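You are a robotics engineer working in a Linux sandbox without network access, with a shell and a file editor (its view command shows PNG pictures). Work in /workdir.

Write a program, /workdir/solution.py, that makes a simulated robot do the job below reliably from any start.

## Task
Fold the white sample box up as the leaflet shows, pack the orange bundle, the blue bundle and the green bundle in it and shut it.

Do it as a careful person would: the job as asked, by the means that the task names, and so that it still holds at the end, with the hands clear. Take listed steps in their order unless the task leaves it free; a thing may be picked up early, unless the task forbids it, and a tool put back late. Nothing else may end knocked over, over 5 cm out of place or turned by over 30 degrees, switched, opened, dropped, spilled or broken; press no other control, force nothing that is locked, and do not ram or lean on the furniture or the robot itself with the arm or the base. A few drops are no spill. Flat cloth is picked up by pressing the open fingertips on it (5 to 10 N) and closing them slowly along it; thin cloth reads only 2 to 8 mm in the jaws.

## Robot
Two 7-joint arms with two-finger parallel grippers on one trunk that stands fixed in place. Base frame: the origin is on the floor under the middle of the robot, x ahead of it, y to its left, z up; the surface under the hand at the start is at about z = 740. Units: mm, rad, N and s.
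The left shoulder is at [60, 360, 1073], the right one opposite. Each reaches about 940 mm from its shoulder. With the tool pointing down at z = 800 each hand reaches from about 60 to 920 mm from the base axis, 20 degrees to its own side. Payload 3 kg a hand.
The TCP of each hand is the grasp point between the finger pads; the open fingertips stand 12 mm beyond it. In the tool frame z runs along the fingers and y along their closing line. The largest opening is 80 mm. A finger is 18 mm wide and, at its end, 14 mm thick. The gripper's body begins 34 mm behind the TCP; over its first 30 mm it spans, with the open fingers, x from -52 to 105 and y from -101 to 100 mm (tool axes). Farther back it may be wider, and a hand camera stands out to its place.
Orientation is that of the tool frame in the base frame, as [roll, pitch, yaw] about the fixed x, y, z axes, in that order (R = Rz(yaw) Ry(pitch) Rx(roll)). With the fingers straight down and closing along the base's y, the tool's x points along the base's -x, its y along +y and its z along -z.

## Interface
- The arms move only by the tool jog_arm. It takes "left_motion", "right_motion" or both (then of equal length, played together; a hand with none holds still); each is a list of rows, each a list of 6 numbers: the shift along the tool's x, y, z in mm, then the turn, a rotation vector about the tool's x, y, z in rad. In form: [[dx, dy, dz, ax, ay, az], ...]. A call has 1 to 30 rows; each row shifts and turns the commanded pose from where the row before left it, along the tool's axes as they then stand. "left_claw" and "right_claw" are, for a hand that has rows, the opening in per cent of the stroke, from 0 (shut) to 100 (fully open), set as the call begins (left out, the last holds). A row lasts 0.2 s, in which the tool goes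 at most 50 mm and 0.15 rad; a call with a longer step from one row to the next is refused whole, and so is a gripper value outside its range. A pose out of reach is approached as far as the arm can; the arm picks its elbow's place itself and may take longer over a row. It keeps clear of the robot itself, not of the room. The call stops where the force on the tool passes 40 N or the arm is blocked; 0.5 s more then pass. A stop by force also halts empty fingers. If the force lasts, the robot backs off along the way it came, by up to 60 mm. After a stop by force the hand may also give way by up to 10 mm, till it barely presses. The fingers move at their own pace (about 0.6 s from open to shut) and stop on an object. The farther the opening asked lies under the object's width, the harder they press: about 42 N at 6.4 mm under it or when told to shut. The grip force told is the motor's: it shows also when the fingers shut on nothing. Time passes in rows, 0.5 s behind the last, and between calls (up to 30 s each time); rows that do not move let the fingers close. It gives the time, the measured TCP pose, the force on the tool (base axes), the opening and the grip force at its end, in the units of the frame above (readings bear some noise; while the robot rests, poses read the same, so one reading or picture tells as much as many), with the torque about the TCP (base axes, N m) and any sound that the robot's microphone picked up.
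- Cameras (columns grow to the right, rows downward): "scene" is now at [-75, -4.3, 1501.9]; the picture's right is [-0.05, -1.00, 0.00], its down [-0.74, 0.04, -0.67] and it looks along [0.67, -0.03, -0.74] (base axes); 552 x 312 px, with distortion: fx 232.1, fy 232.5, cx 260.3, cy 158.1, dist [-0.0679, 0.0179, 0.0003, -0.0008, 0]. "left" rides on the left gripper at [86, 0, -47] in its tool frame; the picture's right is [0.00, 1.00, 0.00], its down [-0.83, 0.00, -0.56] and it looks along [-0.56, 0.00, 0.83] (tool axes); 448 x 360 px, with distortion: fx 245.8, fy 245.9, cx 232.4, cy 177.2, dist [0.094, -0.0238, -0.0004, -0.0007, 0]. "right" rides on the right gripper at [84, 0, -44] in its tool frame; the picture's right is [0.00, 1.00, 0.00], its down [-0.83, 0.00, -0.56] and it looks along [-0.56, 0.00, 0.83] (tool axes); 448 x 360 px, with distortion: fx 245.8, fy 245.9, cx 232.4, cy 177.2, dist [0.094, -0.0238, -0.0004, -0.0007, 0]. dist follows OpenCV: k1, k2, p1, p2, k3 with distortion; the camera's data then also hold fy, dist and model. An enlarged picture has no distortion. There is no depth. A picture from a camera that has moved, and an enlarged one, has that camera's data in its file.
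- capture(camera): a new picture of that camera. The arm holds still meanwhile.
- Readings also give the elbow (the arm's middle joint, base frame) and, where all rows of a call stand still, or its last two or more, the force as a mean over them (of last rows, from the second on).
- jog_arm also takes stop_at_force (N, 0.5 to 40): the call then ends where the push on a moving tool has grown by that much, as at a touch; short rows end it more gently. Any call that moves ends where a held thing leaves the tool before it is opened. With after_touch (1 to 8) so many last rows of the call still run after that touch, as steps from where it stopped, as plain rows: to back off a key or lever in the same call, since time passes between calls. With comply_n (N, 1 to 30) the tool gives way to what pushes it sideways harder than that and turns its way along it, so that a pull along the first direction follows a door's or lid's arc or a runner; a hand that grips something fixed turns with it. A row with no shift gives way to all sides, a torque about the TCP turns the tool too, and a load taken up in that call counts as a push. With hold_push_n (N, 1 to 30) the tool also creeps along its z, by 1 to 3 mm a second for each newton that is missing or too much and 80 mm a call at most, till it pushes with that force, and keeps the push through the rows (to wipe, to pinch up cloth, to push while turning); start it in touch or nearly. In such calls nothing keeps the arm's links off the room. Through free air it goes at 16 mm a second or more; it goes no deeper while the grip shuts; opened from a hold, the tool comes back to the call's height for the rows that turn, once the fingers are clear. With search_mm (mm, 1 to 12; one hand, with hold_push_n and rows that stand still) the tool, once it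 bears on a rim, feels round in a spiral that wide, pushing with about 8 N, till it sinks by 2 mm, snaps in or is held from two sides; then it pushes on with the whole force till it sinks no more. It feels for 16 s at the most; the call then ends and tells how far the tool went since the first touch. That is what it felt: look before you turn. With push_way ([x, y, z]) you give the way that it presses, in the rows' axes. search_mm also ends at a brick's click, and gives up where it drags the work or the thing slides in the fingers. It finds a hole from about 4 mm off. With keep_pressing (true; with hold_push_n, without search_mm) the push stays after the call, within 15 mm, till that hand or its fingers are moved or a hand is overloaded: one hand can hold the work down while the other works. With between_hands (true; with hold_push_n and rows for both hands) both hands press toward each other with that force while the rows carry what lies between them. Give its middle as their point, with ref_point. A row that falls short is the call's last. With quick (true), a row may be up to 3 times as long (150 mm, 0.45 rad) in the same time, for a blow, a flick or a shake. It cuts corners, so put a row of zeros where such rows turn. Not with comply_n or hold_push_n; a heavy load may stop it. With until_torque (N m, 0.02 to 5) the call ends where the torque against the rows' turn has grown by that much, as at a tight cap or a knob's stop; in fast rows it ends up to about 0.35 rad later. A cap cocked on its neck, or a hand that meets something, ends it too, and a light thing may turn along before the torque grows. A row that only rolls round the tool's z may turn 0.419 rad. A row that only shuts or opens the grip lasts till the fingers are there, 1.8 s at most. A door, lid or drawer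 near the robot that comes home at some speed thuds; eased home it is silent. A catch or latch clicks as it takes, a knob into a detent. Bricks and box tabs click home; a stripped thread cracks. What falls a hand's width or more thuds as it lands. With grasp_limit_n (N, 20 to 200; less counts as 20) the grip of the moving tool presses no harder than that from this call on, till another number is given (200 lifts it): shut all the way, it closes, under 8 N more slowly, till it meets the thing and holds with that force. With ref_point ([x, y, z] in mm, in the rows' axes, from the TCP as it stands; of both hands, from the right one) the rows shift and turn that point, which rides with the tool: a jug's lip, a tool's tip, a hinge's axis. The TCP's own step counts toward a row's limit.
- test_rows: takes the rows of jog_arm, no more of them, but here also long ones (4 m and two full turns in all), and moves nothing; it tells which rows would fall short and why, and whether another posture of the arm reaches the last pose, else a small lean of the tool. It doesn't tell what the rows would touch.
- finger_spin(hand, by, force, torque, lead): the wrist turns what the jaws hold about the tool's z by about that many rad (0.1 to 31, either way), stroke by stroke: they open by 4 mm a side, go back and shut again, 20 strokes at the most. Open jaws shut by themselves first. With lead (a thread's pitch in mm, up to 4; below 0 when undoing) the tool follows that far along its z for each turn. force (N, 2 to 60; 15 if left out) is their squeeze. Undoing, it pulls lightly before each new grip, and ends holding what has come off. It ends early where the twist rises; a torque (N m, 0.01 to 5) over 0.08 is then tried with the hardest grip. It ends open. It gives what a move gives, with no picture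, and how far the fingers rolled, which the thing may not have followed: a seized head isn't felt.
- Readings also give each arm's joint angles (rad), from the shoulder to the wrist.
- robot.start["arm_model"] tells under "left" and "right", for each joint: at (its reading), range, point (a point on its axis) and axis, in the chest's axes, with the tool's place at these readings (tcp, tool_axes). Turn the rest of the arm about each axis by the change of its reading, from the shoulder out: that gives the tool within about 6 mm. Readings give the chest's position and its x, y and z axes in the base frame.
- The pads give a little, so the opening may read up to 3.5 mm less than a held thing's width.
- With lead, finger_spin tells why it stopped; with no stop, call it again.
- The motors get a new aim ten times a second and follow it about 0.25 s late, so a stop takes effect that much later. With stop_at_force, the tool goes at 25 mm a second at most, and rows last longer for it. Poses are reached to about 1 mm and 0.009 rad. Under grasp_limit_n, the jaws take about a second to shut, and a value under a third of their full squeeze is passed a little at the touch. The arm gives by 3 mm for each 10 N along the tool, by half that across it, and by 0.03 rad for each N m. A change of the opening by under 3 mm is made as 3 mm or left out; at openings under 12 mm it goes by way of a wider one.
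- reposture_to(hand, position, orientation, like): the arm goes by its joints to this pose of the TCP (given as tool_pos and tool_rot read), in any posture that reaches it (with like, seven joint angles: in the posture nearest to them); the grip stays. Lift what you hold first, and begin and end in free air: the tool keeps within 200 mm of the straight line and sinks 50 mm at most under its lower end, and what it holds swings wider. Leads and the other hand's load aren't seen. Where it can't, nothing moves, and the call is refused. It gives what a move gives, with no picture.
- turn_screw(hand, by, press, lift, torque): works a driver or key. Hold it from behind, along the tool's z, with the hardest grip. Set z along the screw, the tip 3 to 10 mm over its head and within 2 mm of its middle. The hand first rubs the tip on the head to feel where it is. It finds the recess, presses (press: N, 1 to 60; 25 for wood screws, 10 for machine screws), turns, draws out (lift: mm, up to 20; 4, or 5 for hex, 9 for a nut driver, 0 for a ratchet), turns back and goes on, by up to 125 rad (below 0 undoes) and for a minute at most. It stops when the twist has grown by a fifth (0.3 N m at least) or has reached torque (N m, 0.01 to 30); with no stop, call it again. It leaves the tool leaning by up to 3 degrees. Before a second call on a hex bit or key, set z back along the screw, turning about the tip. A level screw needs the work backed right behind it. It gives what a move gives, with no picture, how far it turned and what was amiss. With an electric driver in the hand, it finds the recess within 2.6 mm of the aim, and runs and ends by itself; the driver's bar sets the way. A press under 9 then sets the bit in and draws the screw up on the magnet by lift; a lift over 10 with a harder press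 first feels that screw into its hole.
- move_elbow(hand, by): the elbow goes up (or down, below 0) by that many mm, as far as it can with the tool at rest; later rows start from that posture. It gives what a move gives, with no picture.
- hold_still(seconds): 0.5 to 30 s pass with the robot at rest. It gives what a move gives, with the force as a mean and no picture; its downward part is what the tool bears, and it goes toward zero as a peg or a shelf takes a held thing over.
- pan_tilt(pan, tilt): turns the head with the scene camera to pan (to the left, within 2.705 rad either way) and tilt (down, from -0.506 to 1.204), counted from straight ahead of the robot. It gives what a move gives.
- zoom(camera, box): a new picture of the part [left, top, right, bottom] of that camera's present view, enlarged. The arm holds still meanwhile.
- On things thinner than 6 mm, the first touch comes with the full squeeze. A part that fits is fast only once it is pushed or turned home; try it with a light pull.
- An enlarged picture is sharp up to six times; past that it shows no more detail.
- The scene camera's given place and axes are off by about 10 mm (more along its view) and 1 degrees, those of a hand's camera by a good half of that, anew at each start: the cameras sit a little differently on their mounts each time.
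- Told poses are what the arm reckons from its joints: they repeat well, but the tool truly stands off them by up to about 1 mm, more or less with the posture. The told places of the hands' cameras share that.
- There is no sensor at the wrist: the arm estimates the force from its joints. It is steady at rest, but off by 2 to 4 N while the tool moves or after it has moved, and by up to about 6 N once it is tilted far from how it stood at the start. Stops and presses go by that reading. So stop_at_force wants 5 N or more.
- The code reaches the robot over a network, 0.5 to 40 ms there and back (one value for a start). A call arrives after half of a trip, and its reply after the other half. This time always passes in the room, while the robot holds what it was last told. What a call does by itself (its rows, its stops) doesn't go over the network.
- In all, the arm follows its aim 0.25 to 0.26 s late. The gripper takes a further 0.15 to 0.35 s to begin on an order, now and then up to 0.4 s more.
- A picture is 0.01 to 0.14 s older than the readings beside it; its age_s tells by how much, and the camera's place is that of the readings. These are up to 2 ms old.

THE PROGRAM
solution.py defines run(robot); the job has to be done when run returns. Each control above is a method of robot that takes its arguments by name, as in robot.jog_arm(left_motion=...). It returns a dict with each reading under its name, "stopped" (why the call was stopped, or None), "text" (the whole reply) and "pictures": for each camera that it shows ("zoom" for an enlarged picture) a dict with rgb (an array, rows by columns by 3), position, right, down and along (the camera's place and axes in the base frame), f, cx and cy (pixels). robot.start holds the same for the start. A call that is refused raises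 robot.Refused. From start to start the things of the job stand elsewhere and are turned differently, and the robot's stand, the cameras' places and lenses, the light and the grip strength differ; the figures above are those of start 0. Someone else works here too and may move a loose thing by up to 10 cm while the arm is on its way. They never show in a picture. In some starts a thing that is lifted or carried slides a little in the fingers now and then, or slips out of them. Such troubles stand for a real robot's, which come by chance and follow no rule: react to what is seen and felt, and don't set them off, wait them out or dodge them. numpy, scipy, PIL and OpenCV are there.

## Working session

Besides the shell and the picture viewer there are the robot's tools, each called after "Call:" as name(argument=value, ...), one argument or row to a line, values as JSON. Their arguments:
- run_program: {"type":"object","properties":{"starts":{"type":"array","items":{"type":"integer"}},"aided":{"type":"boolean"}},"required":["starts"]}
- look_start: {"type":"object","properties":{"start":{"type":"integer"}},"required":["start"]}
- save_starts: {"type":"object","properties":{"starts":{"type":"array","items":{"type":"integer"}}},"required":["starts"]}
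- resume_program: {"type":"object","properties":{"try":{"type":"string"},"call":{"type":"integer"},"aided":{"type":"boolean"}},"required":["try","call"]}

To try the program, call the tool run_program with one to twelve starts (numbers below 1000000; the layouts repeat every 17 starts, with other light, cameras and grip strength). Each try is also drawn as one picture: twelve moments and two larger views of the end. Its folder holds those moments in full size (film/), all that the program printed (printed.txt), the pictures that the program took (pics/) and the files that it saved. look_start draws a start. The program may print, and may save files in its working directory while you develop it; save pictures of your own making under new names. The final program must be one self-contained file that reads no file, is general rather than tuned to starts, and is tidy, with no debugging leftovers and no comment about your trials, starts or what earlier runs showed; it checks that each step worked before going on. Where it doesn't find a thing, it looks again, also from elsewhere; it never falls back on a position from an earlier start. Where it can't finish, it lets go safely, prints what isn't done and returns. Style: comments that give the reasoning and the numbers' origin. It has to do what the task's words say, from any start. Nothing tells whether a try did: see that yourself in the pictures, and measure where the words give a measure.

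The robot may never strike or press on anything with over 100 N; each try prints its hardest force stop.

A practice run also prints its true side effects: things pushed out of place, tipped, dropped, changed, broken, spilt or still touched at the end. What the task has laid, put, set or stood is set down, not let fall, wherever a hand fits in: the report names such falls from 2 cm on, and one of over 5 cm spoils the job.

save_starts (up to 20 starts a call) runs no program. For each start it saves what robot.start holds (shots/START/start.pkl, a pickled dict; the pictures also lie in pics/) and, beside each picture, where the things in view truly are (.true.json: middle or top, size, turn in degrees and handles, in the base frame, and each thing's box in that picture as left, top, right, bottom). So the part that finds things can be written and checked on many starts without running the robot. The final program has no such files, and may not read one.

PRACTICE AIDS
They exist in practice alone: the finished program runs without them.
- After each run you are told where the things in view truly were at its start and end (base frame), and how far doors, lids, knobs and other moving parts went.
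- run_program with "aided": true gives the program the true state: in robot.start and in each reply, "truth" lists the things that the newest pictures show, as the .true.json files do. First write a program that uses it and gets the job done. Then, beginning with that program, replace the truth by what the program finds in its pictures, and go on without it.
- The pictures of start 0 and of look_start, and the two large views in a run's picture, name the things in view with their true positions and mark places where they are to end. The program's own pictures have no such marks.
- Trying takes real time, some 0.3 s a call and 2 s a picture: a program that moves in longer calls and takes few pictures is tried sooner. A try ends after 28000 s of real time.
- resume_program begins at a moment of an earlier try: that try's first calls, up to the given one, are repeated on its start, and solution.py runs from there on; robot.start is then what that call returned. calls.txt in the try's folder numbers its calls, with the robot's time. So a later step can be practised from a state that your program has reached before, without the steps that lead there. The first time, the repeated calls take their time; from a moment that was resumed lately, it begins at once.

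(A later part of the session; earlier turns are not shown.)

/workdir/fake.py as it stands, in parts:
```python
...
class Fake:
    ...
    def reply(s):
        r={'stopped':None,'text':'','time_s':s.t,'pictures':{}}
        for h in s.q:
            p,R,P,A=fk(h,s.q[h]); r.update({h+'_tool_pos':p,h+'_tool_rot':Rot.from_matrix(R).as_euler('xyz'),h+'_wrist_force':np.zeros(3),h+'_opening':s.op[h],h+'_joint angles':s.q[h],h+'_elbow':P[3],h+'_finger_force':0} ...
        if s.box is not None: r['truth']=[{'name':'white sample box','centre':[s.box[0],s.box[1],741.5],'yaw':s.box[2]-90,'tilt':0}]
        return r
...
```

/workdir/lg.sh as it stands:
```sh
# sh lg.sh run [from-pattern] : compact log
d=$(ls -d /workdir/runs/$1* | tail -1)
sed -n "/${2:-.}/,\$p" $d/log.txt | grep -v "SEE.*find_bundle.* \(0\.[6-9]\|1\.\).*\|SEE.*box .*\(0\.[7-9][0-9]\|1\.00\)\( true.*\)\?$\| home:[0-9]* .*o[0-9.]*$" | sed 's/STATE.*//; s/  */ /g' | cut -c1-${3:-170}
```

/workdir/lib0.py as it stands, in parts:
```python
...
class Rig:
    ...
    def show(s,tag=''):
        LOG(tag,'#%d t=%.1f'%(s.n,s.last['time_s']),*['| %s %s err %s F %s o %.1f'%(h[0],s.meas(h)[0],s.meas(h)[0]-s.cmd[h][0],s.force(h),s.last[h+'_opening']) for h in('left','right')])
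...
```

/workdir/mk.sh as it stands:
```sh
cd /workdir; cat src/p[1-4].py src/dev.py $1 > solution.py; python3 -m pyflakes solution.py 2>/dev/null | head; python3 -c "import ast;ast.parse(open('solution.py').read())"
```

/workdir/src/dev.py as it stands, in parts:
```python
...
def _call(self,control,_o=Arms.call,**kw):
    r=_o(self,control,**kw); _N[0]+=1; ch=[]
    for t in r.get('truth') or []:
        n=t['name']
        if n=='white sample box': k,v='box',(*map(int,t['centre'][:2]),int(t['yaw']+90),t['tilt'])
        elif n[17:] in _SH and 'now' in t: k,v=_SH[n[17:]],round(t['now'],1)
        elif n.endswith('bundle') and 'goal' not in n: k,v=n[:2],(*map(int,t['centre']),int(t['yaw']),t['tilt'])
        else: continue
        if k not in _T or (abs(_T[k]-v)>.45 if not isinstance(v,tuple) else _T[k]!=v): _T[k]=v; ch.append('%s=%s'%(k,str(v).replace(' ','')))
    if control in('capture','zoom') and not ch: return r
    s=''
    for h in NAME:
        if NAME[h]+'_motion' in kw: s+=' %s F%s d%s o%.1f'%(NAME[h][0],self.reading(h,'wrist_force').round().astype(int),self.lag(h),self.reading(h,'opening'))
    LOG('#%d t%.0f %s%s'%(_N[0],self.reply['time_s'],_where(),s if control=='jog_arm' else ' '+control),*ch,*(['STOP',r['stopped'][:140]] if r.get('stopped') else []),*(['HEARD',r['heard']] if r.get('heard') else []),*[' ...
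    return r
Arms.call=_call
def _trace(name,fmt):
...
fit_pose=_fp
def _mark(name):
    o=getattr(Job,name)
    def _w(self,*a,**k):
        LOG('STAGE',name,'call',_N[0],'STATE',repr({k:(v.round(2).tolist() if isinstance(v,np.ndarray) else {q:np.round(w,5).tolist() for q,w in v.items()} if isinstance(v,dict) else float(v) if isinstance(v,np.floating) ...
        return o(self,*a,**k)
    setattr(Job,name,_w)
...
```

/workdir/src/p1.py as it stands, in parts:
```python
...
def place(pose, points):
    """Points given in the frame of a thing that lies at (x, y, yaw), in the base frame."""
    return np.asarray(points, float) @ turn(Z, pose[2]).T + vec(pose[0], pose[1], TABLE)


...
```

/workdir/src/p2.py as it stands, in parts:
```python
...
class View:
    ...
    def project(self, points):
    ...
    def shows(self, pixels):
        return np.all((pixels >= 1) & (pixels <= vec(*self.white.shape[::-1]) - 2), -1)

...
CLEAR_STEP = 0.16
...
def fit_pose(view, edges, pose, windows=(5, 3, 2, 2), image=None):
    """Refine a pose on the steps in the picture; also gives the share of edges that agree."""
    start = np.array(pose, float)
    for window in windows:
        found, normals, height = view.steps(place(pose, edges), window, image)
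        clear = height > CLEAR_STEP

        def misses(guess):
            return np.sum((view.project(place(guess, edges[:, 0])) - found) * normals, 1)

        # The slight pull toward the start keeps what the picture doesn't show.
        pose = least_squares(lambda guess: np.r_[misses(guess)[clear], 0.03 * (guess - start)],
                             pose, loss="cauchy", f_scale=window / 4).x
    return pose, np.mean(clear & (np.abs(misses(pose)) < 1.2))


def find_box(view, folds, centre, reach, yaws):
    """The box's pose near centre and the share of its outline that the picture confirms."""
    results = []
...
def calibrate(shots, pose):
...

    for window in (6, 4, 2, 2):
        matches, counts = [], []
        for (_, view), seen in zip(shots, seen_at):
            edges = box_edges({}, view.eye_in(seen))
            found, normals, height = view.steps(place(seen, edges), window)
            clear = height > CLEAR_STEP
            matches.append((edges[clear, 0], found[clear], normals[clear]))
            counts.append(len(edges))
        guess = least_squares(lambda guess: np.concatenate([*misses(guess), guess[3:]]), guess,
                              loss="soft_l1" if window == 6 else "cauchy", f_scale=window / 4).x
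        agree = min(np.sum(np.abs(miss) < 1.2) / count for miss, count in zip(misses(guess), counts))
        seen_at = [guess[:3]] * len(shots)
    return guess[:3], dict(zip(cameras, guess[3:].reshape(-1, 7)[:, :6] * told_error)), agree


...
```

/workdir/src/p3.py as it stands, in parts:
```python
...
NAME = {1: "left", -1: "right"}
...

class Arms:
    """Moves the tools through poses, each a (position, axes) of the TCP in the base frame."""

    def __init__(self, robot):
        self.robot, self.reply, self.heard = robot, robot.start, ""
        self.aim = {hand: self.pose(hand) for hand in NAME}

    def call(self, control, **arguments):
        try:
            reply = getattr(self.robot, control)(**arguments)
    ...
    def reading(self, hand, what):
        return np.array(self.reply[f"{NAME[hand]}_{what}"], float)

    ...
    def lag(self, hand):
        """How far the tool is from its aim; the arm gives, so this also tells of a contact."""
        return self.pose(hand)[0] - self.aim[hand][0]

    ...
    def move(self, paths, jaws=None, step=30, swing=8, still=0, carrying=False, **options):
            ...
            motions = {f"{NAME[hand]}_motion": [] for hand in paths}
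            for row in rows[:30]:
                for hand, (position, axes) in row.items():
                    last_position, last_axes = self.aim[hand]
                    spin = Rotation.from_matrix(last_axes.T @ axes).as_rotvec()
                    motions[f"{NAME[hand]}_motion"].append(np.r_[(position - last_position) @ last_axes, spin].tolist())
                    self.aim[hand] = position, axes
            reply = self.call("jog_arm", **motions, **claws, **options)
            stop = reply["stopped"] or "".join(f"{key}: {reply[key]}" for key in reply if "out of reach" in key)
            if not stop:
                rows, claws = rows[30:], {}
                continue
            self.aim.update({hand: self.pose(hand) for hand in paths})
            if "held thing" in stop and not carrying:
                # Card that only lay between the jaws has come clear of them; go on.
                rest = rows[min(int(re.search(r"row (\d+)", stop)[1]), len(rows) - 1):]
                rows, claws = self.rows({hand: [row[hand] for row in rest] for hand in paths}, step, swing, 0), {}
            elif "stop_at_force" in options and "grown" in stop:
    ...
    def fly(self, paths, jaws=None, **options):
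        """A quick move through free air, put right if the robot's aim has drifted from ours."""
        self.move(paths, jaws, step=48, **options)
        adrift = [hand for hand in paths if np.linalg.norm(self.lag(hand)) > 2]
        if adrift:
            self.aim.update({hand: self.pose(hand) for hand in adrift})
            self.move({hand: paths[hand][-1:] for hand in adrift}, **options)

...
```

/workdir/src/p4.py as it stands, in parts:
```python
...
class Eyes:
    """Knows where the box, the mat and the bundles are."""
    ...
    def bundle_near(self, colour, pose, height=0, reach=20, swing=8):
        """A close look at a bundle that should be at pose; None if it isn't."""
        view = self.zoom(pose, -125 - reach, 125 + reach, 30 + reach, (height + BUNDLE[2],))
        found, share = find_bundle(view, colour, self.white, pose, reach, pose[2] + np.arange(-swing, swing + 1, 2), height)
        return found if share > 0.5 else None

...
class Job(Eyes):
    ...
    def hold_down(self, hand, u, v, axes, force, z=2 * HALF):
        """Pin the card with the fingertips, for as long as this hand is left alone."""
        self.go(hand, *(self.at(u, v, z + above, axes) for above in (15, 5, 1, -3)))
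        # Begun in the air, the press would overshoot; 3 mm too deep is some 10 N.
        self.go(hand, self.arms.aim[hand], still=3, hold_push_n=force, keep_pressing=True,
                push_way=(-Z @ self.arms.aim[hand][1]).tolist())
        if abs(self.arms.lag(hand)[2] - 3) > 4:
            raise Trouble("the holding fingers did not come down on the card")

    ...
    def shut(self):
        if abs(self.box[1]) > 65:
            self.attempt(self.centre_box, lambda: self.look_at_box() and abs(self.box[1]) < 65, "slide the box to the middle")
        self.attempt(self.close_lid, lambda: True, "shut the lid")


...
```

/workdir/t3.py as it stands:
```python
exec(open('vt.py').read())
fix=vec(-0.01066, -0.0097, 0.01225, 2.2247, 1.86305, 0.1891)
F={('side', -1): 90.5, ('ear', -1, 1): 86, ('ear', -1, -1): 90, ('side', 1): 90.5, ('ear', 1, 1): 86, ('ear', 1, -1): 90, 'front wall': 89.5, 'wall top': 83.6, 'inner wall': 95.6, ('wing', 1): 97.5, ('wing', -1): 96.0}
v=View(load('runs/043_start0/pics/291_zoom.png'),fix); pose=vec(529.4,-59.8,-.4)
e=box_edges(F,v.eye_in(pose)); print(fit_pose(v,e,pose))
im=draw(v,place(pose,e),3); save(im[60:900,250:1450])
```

View /workdir/v/a.png

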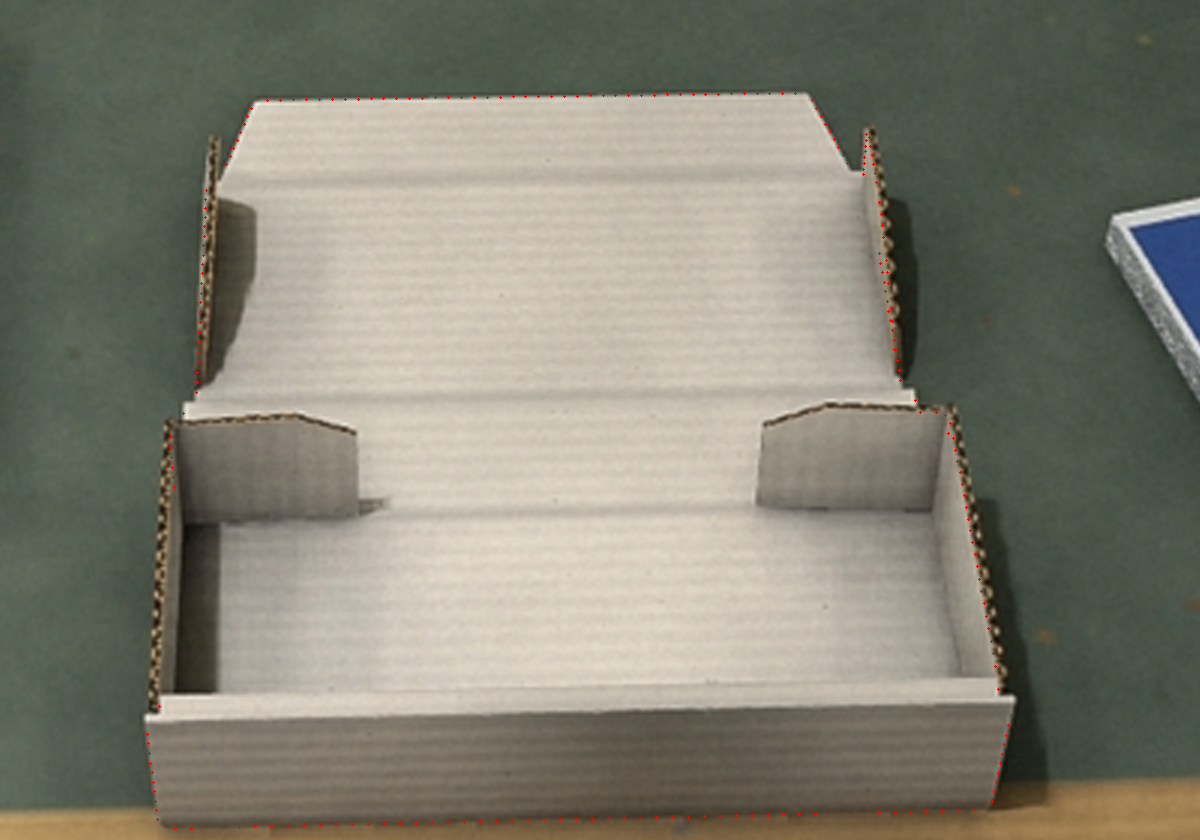

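```bash
cd /workdir && python3 - <<'E'
s=open('src/p2.py').read()
s=s.replace('''        clear = height > CLEAR_STEP

        def misses(guess):
            return np.sum((view.project(place(guess, edges[:, 0])) - found) * normals, 1)

        # The slight pull toward the start keeps what the picture doesn't show.
        pose = least_squares(lambda guess: np.r_[misses(guess)[clear], 0.03 * (guess - start)],
                             pose, loss="cauchy", f_scale=window / 4).x
''','''        clear = height > CLEAR_STEP
        # Shaded faces give weak steps that are easily mistaken, so strong ones count more.
        weights = clear * np.clip(height / 0.45, 0, 1) ** 3

        def misses(guess):
            return np.sum((view.project(place(guess, edges[:, 0])) - found) * normals, 1)

        def costs(guess):
            # The slight pull toward the start keeps what the picture doesn't show.
            return np.r_[np.sqrt(weights) * np.arctan(misses(guess) * 3 / window), 0.03 * (guess - start)]

        pose = least_squares(costs, pose).x
''')
s=s.replace("counts.append(len(edges))","counts.append(max(50, view.shows(found).sum()))")
open('src/p2.py','w').write(s)
s=open('src/p4.py').read()
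s=s.replace('''for above in (15, 5, 1, -3)))
''','''for above in (15, 7, 3.5, 2, 0.8, -0.4, -1.7, -3)))
''').replace('''        """Pin the card with the fingertips, for as long as this hand is left alone."""
''','''        """Pin the card with the fingertips, for as long as this hand is left alone."""
        # The last rows are short, as card on a table is hard.
''')
s=s.replace("return found if share > 0.5 else None","# In the hand, its body hides a third of the bundle.\n        return found if share > 0.35 else None")
open('src/p4.py','w').write(s)
s=open('src/p3.py').read()
s=s.replace('''            stop = reply["stopped"] or "".join(f"{key}: {reply[key]}" for key in reply if "out of reach" in key)
''','''            stop = reply["stopped"] or shortfall(reply)
''')
s=s.replace('''class Arms:
''','''def shortfall(reply):
    """What a reply says of poses that were missed by more than the arm gives anyway."""
    text = " ".join(f"{key}: {reply[key]}" for key in reply if "out of reach" in key)
    misses = re.findall(r"short by ([\\d.]+) mm and ([\\d.]+) rad", text)
    return "" if misses and all(float(mm) < 3 and float(rad) < 0.1 for mm, rad in misses) else text


class Arms:
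''')
s=s.replace('''        adrift = [hand for hand in paths if np.linalg.norm(self.lag(hand)) > 2]
''','''        adrift = [hand for hand in paths if np.linalg.norm(self.lag(hand)) > 2
                  or np.abs(self.pose(hand)[1] - self.aim[hand][1]).max() > 0.015]
''')
open('src/p3.py','w').write(s)
s=open('src/dev.py').read()
s=s.replace("    if control in('capture','zoom') and not ch: return r\n","""    if control in('capture','zoom'):
        j=_J[0]; pic=dict(list(r['pictures'].values())[0] if control=='capture' else r['pictures']['zoom']); pic['rgb']=np.array(pic['rgb'],np.uint8)
        if j is not None and r.get('truth'): pickle.dump(dict(call=_N[0],pic=pic,T=dict(_T),where=[f.name for f in traceback.extract_stack() if 'solution' in f.filename],folds=dict(j.folds),box=j.box,fix=j.fix,white=j.white,bundles=dict(j.bundles),cam=kw['camera']),_pk); _pk.flush()
        if not ch: return r
""")
s=s.replace("_T={};","_pk=open('states.pkl','wb'); _LIM=np.array([[-2.862,2.862],[-1.728,1.728],[-2.862,2.862],[0.105,3.037],[-2.862,2.862],[-0.576,3.124],[-3.648,2.077]])\n_T={};")
s=s.replace("self.reading(h,'opening'))\n","""self.reading(h,'opening'))
        q=self.reading(h,'joint angles'); m=np.minimum(q-_LIM[:,0],_LIM[:,1]-q)
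        if NAME[h]+'_motion' in kw and m.min()<.15: s+=' LIM%d:%.2f'%(m.argmin()+1,m.min())
""")
s=s.replace("def _mark(name):","""def _init(self,robot,_o=Eyes.__init__): _o(self,robot); _J[0]=self
Eyes.__init__=_init
def _mark(name):""")
open('src/dev.py','w').write(s)
E
python3 t3.py; sh mk.sh; grep -n "LIM" src/dev.py | cut -c1-80
```

```text
(array([529.22, -60.03,  -0.31]), np.float64(0.6371681415929203))
12:_pk=open('states.pkl','wb'); _LIM=np.array([[-2.862,2.862],[-1.728,1.728],[-2
33:        q=self.reading(h,'joint angles'); m=np.minimum(q-_LIM[:,0],_LIM[:,1]-
34:        if NAME[h]+'_motion' in kw and m.min()<.15: s+=' LIM%d:%.2f'%(m.argmi
```

Call:
run_program(
  starts=[1,2,5,13],
  aided=true,
)

```text
start 1: the program ran to its end; ended at 231 s after 145 calls; force stops 0; side effects: none; picture: runs/044_start1/film.png
truly, at the start (base frame, mm): white sample box middle [582.0, -143.0, 741.0], turned -95.0 degrees; orange bundle middle [574.0, 111.0, 748.0], turned 1.0 degrees; white sample box inside top [584.0, -143.0, 743.0], turned -95.0 degrees; blue bundle middle [593.0, -362.0, 748.0], turned -171.0 degrees; green bundle middle [601.0, 189.0, 748.0], turned 3.0 degrees; wire staple middle [595.0, -455.0, 757.0], turned -90.0 degrees; wire staple middle [550.0, -455.0, 757.0], turned -90.0 degrees; wire staple middle [640.0, -455.0, 757.0], turned -90.0 degrees; white sample box right side middle [569.0, -296.0, 741.0], turned to 0.0 degrees (shut 90.0, open 0.0); white sample box right back ear middle [657.0, -303.0, 741.0], turned to 0.0 degrees (shut 90.0, open 0.0); white sample box right front ear middle [482.0, -288.0, 741.0], turned to -0.0 degrees (shut 90.0, open 0.0); white sample box right lid wing middle [744.0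, -299.0, 741.0], turned to 0.0 degrees (shut 90.0, open 0.0); black thumb nut middle [600.0, 308.0, 747.0], turned -90.0 degrees; white sample box back wall middle [670.0, -151.0, 741.0], turned to -0.0 degrees (shut 90.0, open 0.0); white sample box left front ear middle [508.0, 17.0, 741.0], turned to -0.0 degrees (shut 90.0, open 0.0); white sample box front wall middle [494.0, -136.0, 741.0], turned to -0.0 degrees (shut 90.0, open 0.0)
truly, at the end (base frame, mm): white sample box middle [525.0, -98.0, 742.0], turned -93.0 degrees; orange bundle middle [574.0, 111.0, 748.0], turned 1.0 degrees; white sample box inside top [527.0, -98.0, 743.0], turned -93.0 degrees; blue bundle middle [593.0, -362.0, 748.0], turned 177.0 degrees; green bundle middle [601.0, 189.0, 748.0], turned 3.0 degrees; wire staple middle [550.0, -455.0, 757.0], turned -90.0 degrees; scrap tray middle [490.0, 410.0, 752.0], turned -90.0 degrees; wire staple middle [595.0, -455.0, 757.0], turned -90.0 degrees; wire staple middle [640.0, -455.0, 757.0], turned -90.0 degrees; black thumb nut middle [600.0, 308.0, 747.0], turned -90.0 degrees; white sample box right front ear middle [434.0, -234.0, 768.0], turned to -32.8 degrees (shut 90.0, open 0.0); white sample box right side middle [518.0, -223.0, 768.0], turned to 91.5 degrees (shut 90.0, open 0.0); white sample box right back ear middle [600.0, -244.0, 769.0], turned to -32.8 degrees (shut 90.0, open 0.0); clamp bar middle [670.0, 365.0, 744.0], turned 0.0 degrees; long squeegee middle [663.0, 540.0, 768.0], turned -90.0 degrees; black thumb nut middle [670.0, 308.0, 747.0], turned -90.0 degrees
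truly, parts that move: white sample box right side turns from 90 (shut) to 0 (open) degrees: 0 at the start, 0 to 155.6 on the way, 91.5 at the end; white sample box right back ear turns from 90 (shut) to 0 (open) degrees: 0 at the start, -61.2 to 0.1 on the way, -32.8 at the end; white sample box right front ear turns from 90 (shut) to 0 (open) degrees: -0 at the start, -61.3 to 0.1 on the way, -32.8 at the end; white sample box right lid wing turns from 90 (shut) to 0 (open) degrees: 0 at the start, 0 to 0.1 on the way, 0.1 at the end; white sample box back wall turns from 90 (shut) to 0 (open) degrees: -0 at the start, -1.2 to 0.1 on the way, -0.4 at the end; white sample box left front ear turns from 90 (shut) to 0 (open) degrees: -0 at the start, -63.8 to 148.2 on the way, 86.4 at the end; white sample box front wall turns from 90 (shut) to 0 (open) degrees: -0 at the start, -0 to 0.4 on the way, 0.4 at the end; white sample box left lid wing turns from 90 (shut) to 0 (open) degrees: 0 at the start, 0 to 0 on the way, 0 at the end
Stopped: could not fold the ears in. Not done: fold the ears in; fold and lock the front wall; fold the lid's wings and tuck; pack the bundles; shut the lid.

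start 2: the program ran to its end; ended at 159 s after 98 calls; force stops 0; side effects: none; picture: runs/044_start2/film.png
truly, at the start (base frame, mm): white sample box middle [660.0, -161.0, 741.0], turned 92.0 degrees; orange bundle middle [646.0, 133.0, 748.0], turned -4.0 degrees; white sample box inside top [659.0, -161.0, 743.0], turned 92.0 degrees; blue bundle middle [666.0, -374.0, 748.0], turned -5.0 degrees; green bundle middle [581.0, 208.0, 748.0], turned 0.0 degrees; wire staple middle [550.0, -455.0, 757.0], turned -90.0 degrees; wire staple middle [595.0, -455.0, 757.0], turned -90.0 degrees; wire staple middle [640.0, -455.0, 757.0], turned -90.0 degrees; white sample box left back ear middle [577.0, -317.0, 741.0], turned to 0.0 degrees (shut 90.0, open 0.0); white sample box left lid wing middle [490.0, -307.0, 741.0], turned to 0.0 degrees (shut 90.0, open 0.0); white sample box left side middle [665.0, -314.0, 741.0], turned to 0.0 degrees (shut 90.0, open 0.0); black thumb nut middle [600.0, 308.0, 747.0], turned -90.0 degrees; black thumb nut middle [670.0, 308.0, 747.0], turned -90.0 degrees; white sample box right side middle [656.0, -8.0, 741.0], turned to 0.0 degrees (shut 90.0, open 0.0); white sample box right back ear middle [568.0, -11.0, 741.0], turned to 0.0 degrees (shut 90.0, open 0.0); black thumb nut middle [740.0, 308.0, 747.0], turned -90.0 degrees
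truly, at the end (base frame, mm): white sample box middle [662.0, -161.0, 742.0], turned 92.0 degrees; orange bundle middle [646.0, 133.0, 748.0], turned -4.0 degrees; white sample box inside top [661.0, -161.0, 743.0], turned 92.0 degrees; blue bundle middle [666.0, -374.0, 748.0], turned -5.0 degrees; green bundle middle [581.0, 208.0, 748.0], turned 0.0 degrees; wire staple middle [550.0, -455.0, 757.0], turned -90.0 degrees; scrap tray middle [490.0, 410.0, 752.0], turned -90.0 degrees; wire staple middle [595.0, -455.0, 757.0], turned -90.0 degrees; wire staple middle [640.0, -455.0, 757.0], turned -90.0 degrees; white sample box left lid wing middle [492.0, -307.0, 742.0], turned to 0.0 degrees (shut 90.0, open 0.0); white sample box left back ear middle [579.0, -316.0, 742.0], turned to 0.0 degrees (shut 90.0, open 0.0); black thumb nut middle [600.0, 308.0, 747.0], turned -90.0 degrees; clamp bar middle [670.0, 365.0, 744.0], turned 0.0 degrees; long squeegee middle [663.0, 540.0, 768.0], turned -90.0 degrees; black thumb nut middle [670.0, 308.0, 747.0], turned -90.0 degrees; white sample box left side middle [666.0, -314.0, 742.0], turned to 0.0 degrees (shut 90.0, open 0.0)
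truly, parts that move: white sample box left back ear turns from 90 (shut) to 0 (open) degrees: 0 at the start, 0 to 0 on the way, 0 at the end; white sample box left lid wing turns from 90 (shut) to 0 (open) degrees: 0 at the start, 0 to 0 on the way, 0 at the end; white sample box left side turns from 90 (shut) to 0 (open) degrees: 0 at the start, 0 to 0 on the way, 0 at the end; white sample box right side turns from 90 (shut) to 0 (open) degrees: 0 at the start, 0 to 153.1 on the way, 90.1 at the end; white sample box right back ear turns from 90 (shut) to 0 (open) degrees: 0 at the start, -53 to 0 on the way, -27.3 at the end; white sample box right front ear turns from 90 (shut) to 0 (open) degrees: -0 at the start, -53 to -0 on the way, -27.3 at the end; white sample box front wall turns from 90 (shut) to 0 (open) degrees: -0 at the start, -0 to -0 on the way, 0 at the end; white sample box wall top turns from 90 (shut) to 0 (open) degrees: -0 at the start, -0 to -0 on the way, -0 at the end
Stopped: there is no room to slide the box into place. Not done: fold the sides up; fold the ears in; fold and lock the front wall; fold the lid's wings and tuck; pack the bundles; shut the lid.

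start 5: the program ran to its end; ended at 217 s after 135 calls; force stops 0; side effects: none; picture: runs/044_start5/film.png
truly, at the start (base frame, mm): white sample box middle [582.0, -170.0, 741.0], turned -68.0 degrees; orange bundle middle [711.0, 88.0, 748.0], turned -170.0 degrees; white sample box inside top [583.0, -169.0, 743.0], turned -68.0 degrees; blue bundle middle [679.0, -400.0, 748.0], turned 2.0 degrees; green bundle middle [680.0, 182.0, 748.0], turned 0.0 degrees; white sample box inner wall middle [445.0, -224.0, 741.0], turned to -0.0 degrees (shut 90.0, open 0.0); white sample box wall top middle [472.0, -214.0, 741.0], turned to -0.0 degrees (shut 90.0, open 0.0); black thumb nut middle [650.0, 258.0, 747.0], turned -90.0 degrees; white sample box front wall middle [500.0, -203.0, 741.0], turned to -0.0 degrees (shut 90.0, open 0.0); white sample box right front ear middle [557.0, -345.0, 741.0], turned to -0.0 degrees (shut 90.0, open 0.0); scrap tray middle [540.0, 360.0, 752.0], turned -90.0 degrees; white sample box left back ear middle [607.0, 4.0, 741.0], turned to 0.0 degrees (shut 90.0, open 0.0); black thumb nut middle [720.0, 258.0, 747.0], turned -90.0 degrees; white sample box left side middle [525.0, -28.0, 741.0], turned to 0.0 degrees (shut 90.0, open 0.0); white sample box right side middle [638.0, -312.0, 741.0], turned to 0.0 degrees (shut 90.0, open 0.0); white sample box left lid wing middle [691.0, 25.0, 741.0], turned to 0.0 degrees (shut 90.0, open 0.0)
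truly, at the end (base frame, mm): white sample box middle [526.0, -162.0, 742.0], turned -90.0 degrees; orange bundle middle [711.0, 88.0, 748.0], turned -170.0 degrees; white sample box inside top [528.0, -162.0, 743.0], turned -90.0 degrees; blue bundle middle [679.0, -400.0, 748.0], turned 2.0 degrees; green bundle middle [680.0, 182.0, 748.0], turned 0.0 degrees; scrap tray middle [540.0, 360.0, 752.0], turned -90.0 degrees; white sample box right front ear middle [443.0, -304.0, 768.0], turned to -32.4 degrees (shut 90.0, open 0.0); white sample box right side middle [526.0, -288.0, 768.0], turned to 91.4 degrees (shut 90.0, open 0.0); wire staple middle [600.0, -505.0, 757.0], turned -90.0 degrees; white sample box right back ear middle [609.0, -304.0, 768.0], turned to -32.3 degrees (shut 90.0, open 0.0); wire staple middle [645.0, -505.0, 757.0], turned -90.0 degrees; wire staple middle [690.0, -505.0, 757.0], turned -90.0 degrees; new rubber middle [534.0, 625.0, 744.0], turned -90.0 degrees; black thumb nut middle [650.0, 258.0, 747.0], turned -90.0 degrees; long squeegee middle [713.0, 490.0, 768.0], turned -90.0 degrees; white sample box right lid wing middle [700.0, -304.0, 742.0], turned to 0.1 degrees (shut 90.0, open 0.0)
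truly, parts that move: white sample box inner wall turns from 90 (shut) to 0 (open) degrees: -0 at the start, -0 to -0 on the way, -0 at the end; white sample box wall top turns from 90 (shut) to 0 (open) degrees: -0 at the start, -0 to -0 on the way, -0 at the end; white sample box front wall turns from 90 (shut) to 0 (open) degrees: -0 at the start, -0 to 0.1 on the way, 0 at the end; white sample box right front ear turns from 90 (shut) to 0 (open) degrees: -0 at the start, -60.7 to 0.1 on the way, -32.4 at the end; white sample box left back ear turns from 90 (shut) to 0 (open) degrees: 0 at the start, -55.8 to 147.9 on the way, 86 at the end; white sample box left side turns from 90 (shut) to 0 (open) degrees: 0 at the start, 0 to 154 on the way, 82.1 at the end; white sample box right side turns from 90 (shut) to 0 (open) degrees: 0 at the start, 0 to 155.4 on the way, 91.4 at the end; white sample box left lid wing turns from 90 (shut) to 0 (open) degrees: 0 at the start, 0 to 0 on the way, 0 at the end
Stopped: could not fold the ears in. Not done: fold the ears in; fold and lock the front wall; fold the lid's wings and tuck; pack the bundles; shut the lid.

start 13: the program ran to its end; ended at 576 s after 349 calls; force stops 1, the hardest at 40 N; side effects: none; picture: runs/044_start13/film.png
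truly, at the start (base frame, mm): white sample box middle [607.0, 37.0, 741.0], turned -95.0 degrees; orange bundle middle [793.0, 286.0, 748.0], turned -1.0 degrees; white sample box inside top [609.0, 37.0, 743.0], turned -95.0 degrees; blue bundle middle [622.0, -199.0, 748.0], turned 7.0 degrees; green bundle middle [679.0, 354.0, 748.0], turned 0.0 degrees; white sample box right back ear middle [680.0, -124.0, 741.0], turned to 0.0 degrees (shut 90.0, open 0.0); white sample box right side middle [593.0, -116.0, 741.0], turned to 0.0 degrees (shut 90.0, open 0.0); white sample box right lid wing middle [768.0, -120.0, 741.0], turned to 0.0 degrees (shut 90.0, open 0.0); wire staple middle [645.0, -305.0, 757.0], turned -90.0 degrees; white sample box right front ear middle [506.0, -107.0, 741.0], turned to -0.0 degrees (shut 90.0, open 0.0); wire staple middle [600.0, -305.0, 757.0], turned -90.0 degrees; wire staple middle [690.0, -305.0, 757.0], turned -90.0 degrees; white sample box back wall middle [695.0, 29.0, 741.0], turned to -0.0 degrees (shut 90.0, open 0.0); white sample box left front ear middle [534.0, 197.0, 741.0], turned to -0.0 degrees (shut 90.0, open 0.0); white sample box lid middle [778.0, 21.0, 741.0], turned to -0.0 degrees (shut 90.0, open 0.0); white sample box front wall middle [519.0, 45.0, 741.0], turned to -0.0 degrees (shut 90.0, open 0.0)
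truly, at the end (base frame, mm): white sample box middle [530.0, 46.0, 741.0], turned -89.0 degrees; orange bundle middle [527.0, 47.0, 751.0], turned -89.0 degrees; white sample box inside top [531.0, 46.0, 743.0], turned -89.0 degrees; blue bundle middle [527.0, 46.0, 767.0], turned 91.0 degrees; green bundle middle [527.0, 46.0, 783.0], turned -89.0 degrees; notched rail middle [570.0, -505.0, 753.0], turned -90.0 degrees; wire staple middle [600.0, -305.0, 757.0], turned -90.0 degrees; scrap tray middle [540.0, 560.0, 752.0], turned -90.0 degrees; black thumb nut middle [650.0, 458.0, 747.0], turned -90.0 degrees; wire staple middle [645.0, -305.0, 757.0], turned -90.0 degrees; wire staple middle [690.0, -305.0, 757.0], turned -90.0 degrees; black thumb nut middle [720.0, 458.0, 747.0], turned -90.0 degrees; white sample box left side middle [527.0, 173.0, 768.0], turned to 90.8 degrees (shut 90.0, open 0.0); clamp bar middle [720.0, 515.0, 744.0], turned 0.0 degrees; white sample box left back ear middle [588.0, 145.0, 768.0], turned to 85.3 degrees (shut 90.0, open 0.0); black thumb nut middle [790.0, 458.0, 747.0], turned -90.0 degrees
truly, parts that move: white sample box right back ear turns from 90 (shut) to 0 (open) degrees: 0 at the start, -57.6 to 149.1 on the way, 84.4 at the end; white sample box right side turns from 90 (shut) to 0 (open) degrees: 0 at the start, 0 to 154.5 on the way, 90.7 at the end; white sample box right lid wing turns from 90 (shut) to 0 (open) degrees: 0 at the start, 0 to 163.1 on the way, 97.1 at the end; white sample box right front ear turns from 90 (shut) to 0 (open) degrees: -0 at the start, -57.7 to 149 on the way, 89.6 at the end; white sample box back wall turns from 90 (shut) to 0 (open) degrees: -0 at the start, -0.1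 to 2.4 on the way, 0 at the end; white sample box left front ear turns from 90 (shut) to 0 (open) degrees: -0 at the start, -62.7 to 146.5 on the way, 89.6 at the end; white sample box lid turns from 90 (shut) to 0 (open) degrees: -0 at the start, -0 to 0.1 on the way, -0 at the end; white sample box front wall turns from 90 (shut) to 0 (open) degrees: -0 at the start, -0.2 to 90.7 on the way, 89.6 at the end
While trying to lock the front wall: stopped in row 1 (left hand): the force on the tool passed its limit at 40 N (the readings are from after the stop); the commanded pose is now the measured one
While trying to shut the lid: the holding fingers did not come down on the card
The box is folded, packed and shut.
```

```bash
cd /workdir
sh lg.sh 044_start1/ "STAGE fold_ears" 170 | grep -i "SEE\|PRINT" | head -24; echo; sh lg.sh 044_start2/ . 170 | head -70
```

```text
sed: can't read /workdir/runs/044_start1/states.pkl/log.txt: Not a directory
sed: can't read /workdir/runs/044_start2/states.pkl/log.txt: Not a directory
```

```bash
cd /workdir && sh lg.sh 044_start13 "STAGE fold_front" 180
```

```text
STAGE fold_front call 164 
#165 t283 roll_front:1072 l F[1 0 2] d[-0.9 -0.6 0.9] o79.5 r F[0 1 2] d[-0.2 0.8 1. ] o0.0
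#166 t286 hold_down:818 l F[-1 1 7] d[ 0.1 -0.1 3. ] o79.5
#167 t287 hold_down:820 l F[-6 6 25] d[ 0.2 -0.1 2.9] o79.5
 SEE confirm_box:755 box [525.7 47. 0. ] 0.59 true (525, 48, 0, 0)
 SEE search_box:750 find_box [525.7 47. 0. ] 0.59
#169 t288 roll_front:1077 r F[2 0 2] d[-0. 0.1 0.4] o0.0
#170 t294 roll_front:1078 r F[-2 2 0] d[ 0.2 -0. 0.6] o0.0 box=(526,48,0,0) IW=6.4 WT=7.2 RF=88.4 FW=72.9 LS=88.6 RS=89.2 LF=88.2
#171 t296 roll_front:1079 r F[1 0 2] d[-0.4 0.5 0.4] o0.0 IW=1.4 WT=1.4 FW=33.2 RF=86.7 LF=85.2
#172 t298 roll_front:1080 r F[0 1 2] d[0.6 0.4 0.8] o40.0
#173 t299 roll_front:1083 l F[ 0 -1 -1] d[ -1.4 0.4 -10.4] o79.5 box=(525,48,0,0)
#174 t302 hold_down:818 l F[-3 3 9] d[ 0.6 -0.6 2.9] o79.8
#175 t303 hold_down:820 l F[-5 6 26] d[ 0.7 -0.8 2.7] o79.8 box=(526,48,0,0)
#176 t308 roll_front:1085 r F[-7 -1 6] d[-2.6 0.6 2.1] o39.7 box=(526,47,0,0) RF=95.2 WT=49.7 IW=11.9 FW=90.7
#177 t309 roll_front:1087 r F[-4 0 8] d[-0.9 0.7 2.6] o40.0 WT=64.7 IW=11.4
#178 t309 roll_front:1087 r F[-3 1 8] d[-0.1 0.8 3.2] o40.0 WT=82.1
#179 t310 roll_front:1087 r F[-2 1 10] d[0. 0.7 3.8] o40.3 RF=94.3 WT=91.8
#180 t311 roll_front:1087 r F[-1 1 12] d[-0.1 0.6 4.4] o40.6 RF=93.6 WT=98.4 IW=14.5 RS=90.6
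#181 t313 roll_front:1088 r F[2 0 4] d[1.6 0.6 4.4] o35.1 RF=92.3 IW=34.7 STOP stopped in row 5 (right hand): the held thing left the tool; the commanded pose is now the measured o
#182 t314 roll_front:1088 r F[2 0 5] d[1.7 0.4 3.2] o34.5 RF=91.2 IW=37.2 STOP stopped in row 2 (right hand): the held thing left the tool; the commanded pose is now the measured o
#183 t316 roll_front:1088 r F[4 2 5] d[1.2 0.4 2.3] o34.5 RF=90.2 IW=38.8 WT=97.9 STOP stopped in row 2 (right hand): the held thing left the tool; the commanded pose is now the me
#184 t316 roll_front:1088 r F[2 1 9] d[0.3 0.4 0.6] o34.2 IW=41.5 WT=98.5
#185 t318 roll_front:1089 r F[4 0 6] d[-0.1 0.3 0.5] o28.4 IW=55.1
#186 t319 roll_front:1090 r F[6 2 8] d[1.1 0.1 1.8] o29.9 IW=59.2
#187 t321 roll_front:1091 r F[-4 -2 12] d[-3.2 0. 2.8] o13.9 box=(527,47,0,0) IW=109.5 WT=68.6
#188 t322 roll_front:1096 r F[0 0 5] d[1.3 0.2 2.9] o11.9 BW=0.5 IW=108.8 WT=71.3 STOP stopped in row 1 (left hand): the force on the tool passed its limit at 40 N (the readings ar
PRINT While trying to lock the front wall: stopped in row 1 (left hand): the force on the tool passed its limit at 40 N (the readings are from after the stop); the commanded pose i
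#189 t323 let_go:582 l F[2 1 2] d[-0.9 -0.3 0. ] o79.5 box=(527,47,0,1)
#190 t325 let_go:583 l F[ 0 0 -1] d[ 0.5 0.1 -0.9] o79.5 box=(528,48,0,1)
#191 t326 let_go:584 l F[ 1 0 -1] d[-0.4 -0.1 0. ] o79.5 LF=89.9 LS=90.7
#192 t328 let_go:582 r F[1 1 1] d[ 0.2 0.3 -0.4] o27.3 box=(528,48,0,0) RF=89.6 FW=89.8 WT=69.8 BW=-0.1
#193 t329 let_go:583 r F[0 0 1] d[ 0.2 -1.2 -1.6] o27.3
#194 t330 let_go:584 r F[1 0 0] d[-0.4 0.4 0.6] o27.3
#197 t337 roll_front:1072 l F[-1 0 0] d[-0.2 -0.6 -1. ] o79.5 r F[0 1 2] d[ 0. -0.2 -0.2] o0.0
#198 t339 hold_down:818 l F[-1 3 8] d[ 0.5 -0.1 3. ] o79.8
#199 t340 hold_down:820 l F[-5 7 24] d[ 0.5 -0.1 2.9] o79.8
 SEE confirm_box:755 box [529.1 46.9 -0.1] 0.59 true (528, 48, 0, 0)
 SEE search_box:750 find_box [529.1 46.9 -0.1] 0.60
#201 t342 roll_front:1077 r F[0 0 2] d[-0.7 -0.2 0.1] o0.0
#202 t347 roll_front:1078 r F[-1 1 0] d[-0.1 -0.1 -0.2] o0.0 IW=108.3
#203 t350 roll_front:1079 r F[ 2 -1 2] d[-0.5 -0.6 0.7] o0.0
#204 t352 roll_front:1080 r F[3 0 2] d[-1. -0.6 0.6] o40.0
#205 t353 roll_front:1083 l F[ 0 1 -2] d[ -0.4 -0.1 -10.5] o79.5
#206 t356 hold_down:818 l F[-1 2 6] d[ 0.5 -0.4 3. ] o79.5 box=(528,47,0,0)
#207 t357 hold_down:820 l F[-5 7 25] d[ 0.5 -0.4 2.8] o79.5 IW=107.7
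#208 t362 roll_front:1085 r F[ 1 -1 2] d[-0.7 -0. -0.3] o40.0 box=(529,47,0,0) IW=107.2
#209 t363 roll_front:1087 r F[1 1 3] d[-0.5 -0.3 0.1] o40.0
#210 t364 roll_front:1087 r F[2 1 3] d[-0.5 0.5 -0.4] o40.0
#211 t364 roll_front:1087 r F[1 1 3] d[-1. -0.7 -0.2] o40.0
#212 t365 roll_front:1087 r F[2 0 3] d[-1. -0.6 -0.5] o40.0
#213 t366 roll_front:1088 r F[-1 0 3] d[-0.7 -0.2 -0.2] o33.9
#214 t369 roll_front:1089 r F[1 2 1] d[ 0.4 -0.2 -0.9] o29.9 IW=106.6
#215 t370 roll_front:1090 r F[1 1 1] d[-0.6 0. -0.3] o29.9
#216 t371 roll_front:1091 r F[-6 -3 5] d[-1.7 0. 0.8] o11.9 box=(531,47,0,1) BW=0.5 FW=90.4 IW=111.1 WT=68.9
#217 t373 roll_front:1096 r F[7 1 2] d[3.6 0.2 1.4] o10.1 BW=1.3
#218 t374 roll_front:1096 r F[7 2 1] d[3.8 0.3 0.4] o9.3
#219 t376 roll_front:1096 r F[ 9 3 -1] d[ 2.9 0.5 -1.3] o9.0 BW=0.6 IW=111.9 WT=68.1
#220 t377 roll_front:1096 r F[9 2 5] d[4.1 0.3 1.6] o9.9 box=(531,47,0,2) BW=1.8 IW=105.6 WT=74.7
#221 t379 roll_front:1096 r F[10 1 5] d[5. 0.2 2.6] o12.2 BW=2.4 IW=100.4 WT=80.0 HEARD click, click
#222 t380 roll_front:1096 r F[7 3 6] d[5. 0.1 2.7] o15.1 IW=99.8 WT=80.7
#223 t382 roll_front:1097 r F[0 1 0] d[5.5 0.3 4.3] o35.7 box=(531,47,0,0) BW=0.0 IW=98.8 FW=89.5 SHORT rightrow 1 (row 1: the arm can't take that pose from this posture; short by 
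#224 t384 roll_front:1099 r F[1 2 0] d[-5.5 -0.6 -5.2] o35.7
#225 t385 roll_front:1100 l F[2 2 0] d[ -1.9 0.9 -12. ] o79.5 box=(530,47,0,0)
STAGE fold_lid_flaps call 228 
#235 t395 lift_flap:959 l F[1 0 0] d[ 1.1 0.2 -0.4] o0.0 r F[-1 0 1] d[-0.9 -0.8 -1.5] o69.9
#236 t397 hold_down:818 r F[-3 -1 10] d[-0.2 -0.7 3.1] o69.9
#237 t398 hold_down:820 r F[-10 -6 30] d[-0.2 -0.7 2.9] o69.9
 SEE confirm_box:755 box [531.1 46.3 0.1] 0.62 true (530, 47, 0, 0)
 SEE search_box:750 find_box [531.1 46.3 0.1] 0.62
#239 t400 lift_flap:963 l F[1 1 2] d[ 0.3 -0. 0.4] o0.0
#240 t402 lift_flap:966 l F[-1 10 3] d[0.4 4.9 0.4] o0.0 box=(531,47,0,0)
#241 t404 lift_flap:967 l F[-3 9 6] d[0.8 3.6 2.8] o0.0 box=(531,48,0,0) LW=55.3
#242 t406 lift_flap:970 l F[3 1 3] d[ 0.5 -0.6 1.5] o0.0 LW=162.3
#243 t415 lift_flap:971 hold_still
#244 t418 lift_flap:972 l F[0 1 0] d[ 0.4 -0. 0. ] o0.0 LW=96.9
#245 t420 lift_flap:973 r F[0 0 1] d[ -1. -0.3 -14.8] o69.9
 SEE look_at_box:743 fit_folds [(('wing', 1), 108.0)] 0.33
#254 t430 lift_flap:959 l F[-1 0 0] d[-0.4 -0.2 -1. ] o69.6 r F[0 1 2] d[ 0.1 0.9 -0.5] o0.0
#255 t432 hold_down:818 l F[1 1 7] d[ 0.8 -0.5 2.9] o69.6
#256 t433 hold_down:820 l F[-8 6 30] d[ 1. -0.6 2.6] o69.6
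 SEE confirm_box:755 box [532. 46.5 0.1] 0.61 true (531, 48, 0, 0)
 SEE search_box:750 find_box [532. 46.5 0.1] 0.61
#258 t436 lift_flap:963 r F[2 1 1] d[ 0.4 0.5 -0.3] o0.0
#259 t437 lift_flap:966 r F[ -4 -10 6] d[ 0.7 -3.5 0.5] o0.0 box=(531,47,0,0)
#260 t440 lift_flap:967 r F[-2 -8 7] d[ 1.1 -3.4 1.7] o0.0 box=(532,47,0,0) RW=52.9
#261 t442 lift_flap:970 r F[1 2 6] d[0.7 0.9 1.1] o0.0 RW=162.6
#262 t450 lift_flap:971 hold_still RW=163.1
#263 t454 lift_flap:972 r F[1 1 1] d[ 0.5 -0.1 -0.2] o0.0 RW=97.1
#264 t455 lift_flap:973 l F[ 1 -1 -1] d[ -1.5 0.9 -14.5] o69.6 box=(531,48,0,0)
 SEE look_at_box:732 box [532.1 46.4 0.1] 0.64 true (531, 48, 0, 0)
 SEE look_at_box:743 fit_folds [(('wing', -1), 111.0)] 0.41
 SEE look_at_box:746 box [532. 46.5 0.1] 0.62 true (531, 48, 0, 0)
 SEE look_at_box:732 box [531.9 46.6 0.1] 0.62 true (531, 48, 0, 0)
#274 t465 lift_tuck:1139 l F[0 2 1] d[ 0.6 -0.8 -0.2] o0.0 r F[1 1 1] d[ 0.7 -0.5 -1. ] o80.0
#275 t467 hold_down:818 r F[0 0 9] d[ 0.6 -0.6 3.2] o80.0 box=(531,47,0,0)
#276 t469 hold_down:820 r F[-10 -6 30] d[ 1. -0.5 3. ] o80.0 box=(532,48,0,0)
 SEE confirm_box:755 box [532.1 46.5 0.2] 0.45 true (532, 48, 0, 0)
 SEE search_box:750 find_box [573.3 46.9 0.2] 0.47
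#278 t471 lift_tuck:1143 l F[1 2 1] d[ 0.1 -0.1 1. ] o0.0
#279 t473 lift_tuck:1146 l F[15 1 0] d[4.6 1.5 2.9] o0.0 box=(530,46,1,0) TK=2.2
#280 t477 lift_tuck:1147 l F[7 2 0] d[1.9 0.7 1.9] o0.0 TK=50.1
#281 t478 lift_tuck:1149 l F[2 2 0] d[ 0.4 -0.9 0.4] o0.0 box=(531,47,1,0) TK=20.6
#282 t480 lift_tuck:1150 hold_still
#283 t483 lift_tuck:1151 l F[ 2 1 -1] d[ 0.2 -1.2 0.3] o0.0
#284 t484 lift_tuck:1152 r F[0 1 0] d[ 0.2 -1.2 -15. ] o80.0 box=(531,46,1,0)
 SEE look_at_box:732 box [523.8 45.5 0.7] 0.54 true (531, 46, 1, 0)
 SEE search_box:750 find_box [523.8 45.5 0.7] 0.57
 SEE look_at_box:743 fit_folds [('tuck', 38.0)] 0.93
 SEE look_at_box:746 box [524.7 45.6 0.7] 0.56 true (531, 46, 1, 0)
STAGE pack call 286 
 SEE look_at_box:732 box [524.8 45.6 0.7] 0.55 true (531, 46, 1, 0)
 SEE search_box:750 find_box [524.8 45.6 0.7] 0.57
#294 t495 pick:885 l F[0 1 0] d[ 0.8 -0.7 1.5] o50.5
#295 t496 pick:886 l F[ 0 -1 1] d[ 0.4 -0.7 0.9] o50.5
#296 t499 pick:888 l F[-1 -1 1] d[ 0.3 -0.6 0.7] o43.5 or=(793,284,748,-1,0)
#297 t502 pack_one:1179 l F[ 1 1 -2] d[-0.3 -1.2 0. ] o43.5 or=(528,45,819,-89,0)
#299 t503 pack_one:1187 l F[ 2 -1 -2] d[-0.1 -0.6 0.5] o43.5 or=(528,47,820,-89,0)
#300 t506 set_down:892 l F[1 1 0] d[ 0.2 -1.7 -0.6] o43.5 or=(528,46,754,-89,1)
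#301 t507 set_down:893 l F[0 1 0] d[ 0.3 -0.5 -0.3] o53.6 box=(530,46,1,0) or=(527,47,751,-89,0)
#302 t509 set_down:894 l F[ 0 1 -1] d[-0.4 -0.5 0.3] o53.6
 SEE look_at_box:732 box [523.8 45.8 0.8] 0.56 true (530, 46, 1, 0)
 SEE search_box:750 find_box [523.8 45.8 0.7] 0.58
 SEE look_at_box:732 box [523.7 45.6 0.7] 0.56 true (530, 46, 1, 0)
 SEE search_box:750 find_box [523.7 45.6 0.7] 0.57
#311 t516 pick:885 r F[1 1 2] d[-0.1 0.3 -0.2] o51.0
#312 t518 pick:886 r F[2 2 2] d[-0.4 -0.4 0.2] o51.0
#313 t520 pick:888 r F[2 1 2] d[-0.4 -0.4 0.1] o43.5 bl=(622,-200,748,7,0)
#314 t523 pack_one:1179 r F[0 0 1] d[ 0.3 -0.7 0.7] o43.5 bl=(527,45,821,90,0)
#316 t524 pack_one:1187 r F[0 0 0] d[-0. -0.6 0.4] o43.5 bl=(527,47,820,90,0)
#317 t527 set_down:892 r F[0 1 1] d[ 0.2 -0.5 0.4] o43.5 bl=(527,47,767,91,0)
#318 t528 set_down:893 r F[0 1 2] d[ 0.2 -0.7 0.4] o53.6
#319 t530 set_down:894 r F[0 1 2] d[0.2 0.2 0.8] o53.6
 SEE look_at_box:732 box [523.7 45.5 0.7] 0.56 true (530, 46, 1, 0)
 SEE search_box:750 find_box [523.7 45.5 0.7] 0.56
 SEE look_at_box:732 box [523.7 45.5 0.7] 0.54 true (530, 46, 1, 0)
 SEE search_box:750 find_box [523.7 45.5 0.7] 0.56
#327 t538 pick:885 l F[1 1 0] d[-0.2 0.7 -0.9] o50.5
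#328 t539 pick:886 l F[0 1 1] d[-0.5 0. -1.1] o50.5
#329 t542 pick:888 l F[0 1 1] d[-0.3 0.1 -1. ] o43.5 gr=(679,352,748,-1,0)
#330 t545 pack_one:1179 l F[ 1 2 -1] d[1. 0.8 0.2] o43.5 gr=(528,46,821,-90,0)
#332 t546 pack_one:1187 l F[ 1 2 -2] d[ 0.8 0.4 -0.1] o43.5 gr=(528,46,821,-89,0)
#333 t548 set_down:892 l F[0 0 0] d[ 0.1 0.5 -0.6] o43.5 gr=(527,46,783,-89,0)
#334 t550 set_down:893 l F[0 0 2] d[ 0.1 0.5 -0.6] o53.6
#335 t551 set_down:894 l F[1 1 0] d[ 0.2 -0.4 0.3] o53.6
 SEE look_at_box:732 box [523.8 45.7 0.8] 0.54 true (530, 46, 1, 0)
 SEE search_box:750 find_box [523.8 45.7 0.7] 0.56
STAGE shut call 338 
#339 t557 close_lid:1238 l F[2 0 0] d[0.7 0.1 0.2] o79.5 r F[0 1 1] d[-0.3 0.4 -1.3] o31.6
#340 t559 hold_down:818 r F[0 0 2] d[-0.4 0.1 -0.2] o31.6
#341 t561 hold_down:820 r F[-2 -1 21] d[-0.2 0.4 -1.3] o31.3 or=(528,47,751,-89,0)
PRINT While trying to shut the lid: the holding fingers did not come down on the card
#342 t562 let_go:582 l F[1 0 1] d[0. 0. 0.] o79.5 gr=(527,47,783,-89,0)
#343 t564 let_go:583 l F[0 1 1] d[ 0.1 -0.1 0.6] o79.5 FW=90.0
#344 t565 let_go:584 l F[0 1 1] d[-0.2 0. -0.1] o79.5
#345 t566 let_go:582 r F[-1 0 17] d[0.3 0.1 0. ] o46.1 or=(527,47,751,-89,0) bl=(527,46,767,91,0) gr=(527,46,783,-89,0)
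#346 t568 let_go:583 r F[2 2 1] d[ 0.4 -1. -6.4] o47.3
#347 t569 let_go:584 r F[1 1 1] d[ 0.1 -0.1 -0.4] o47.3
PRINT The box is folded, packed and shut.
```

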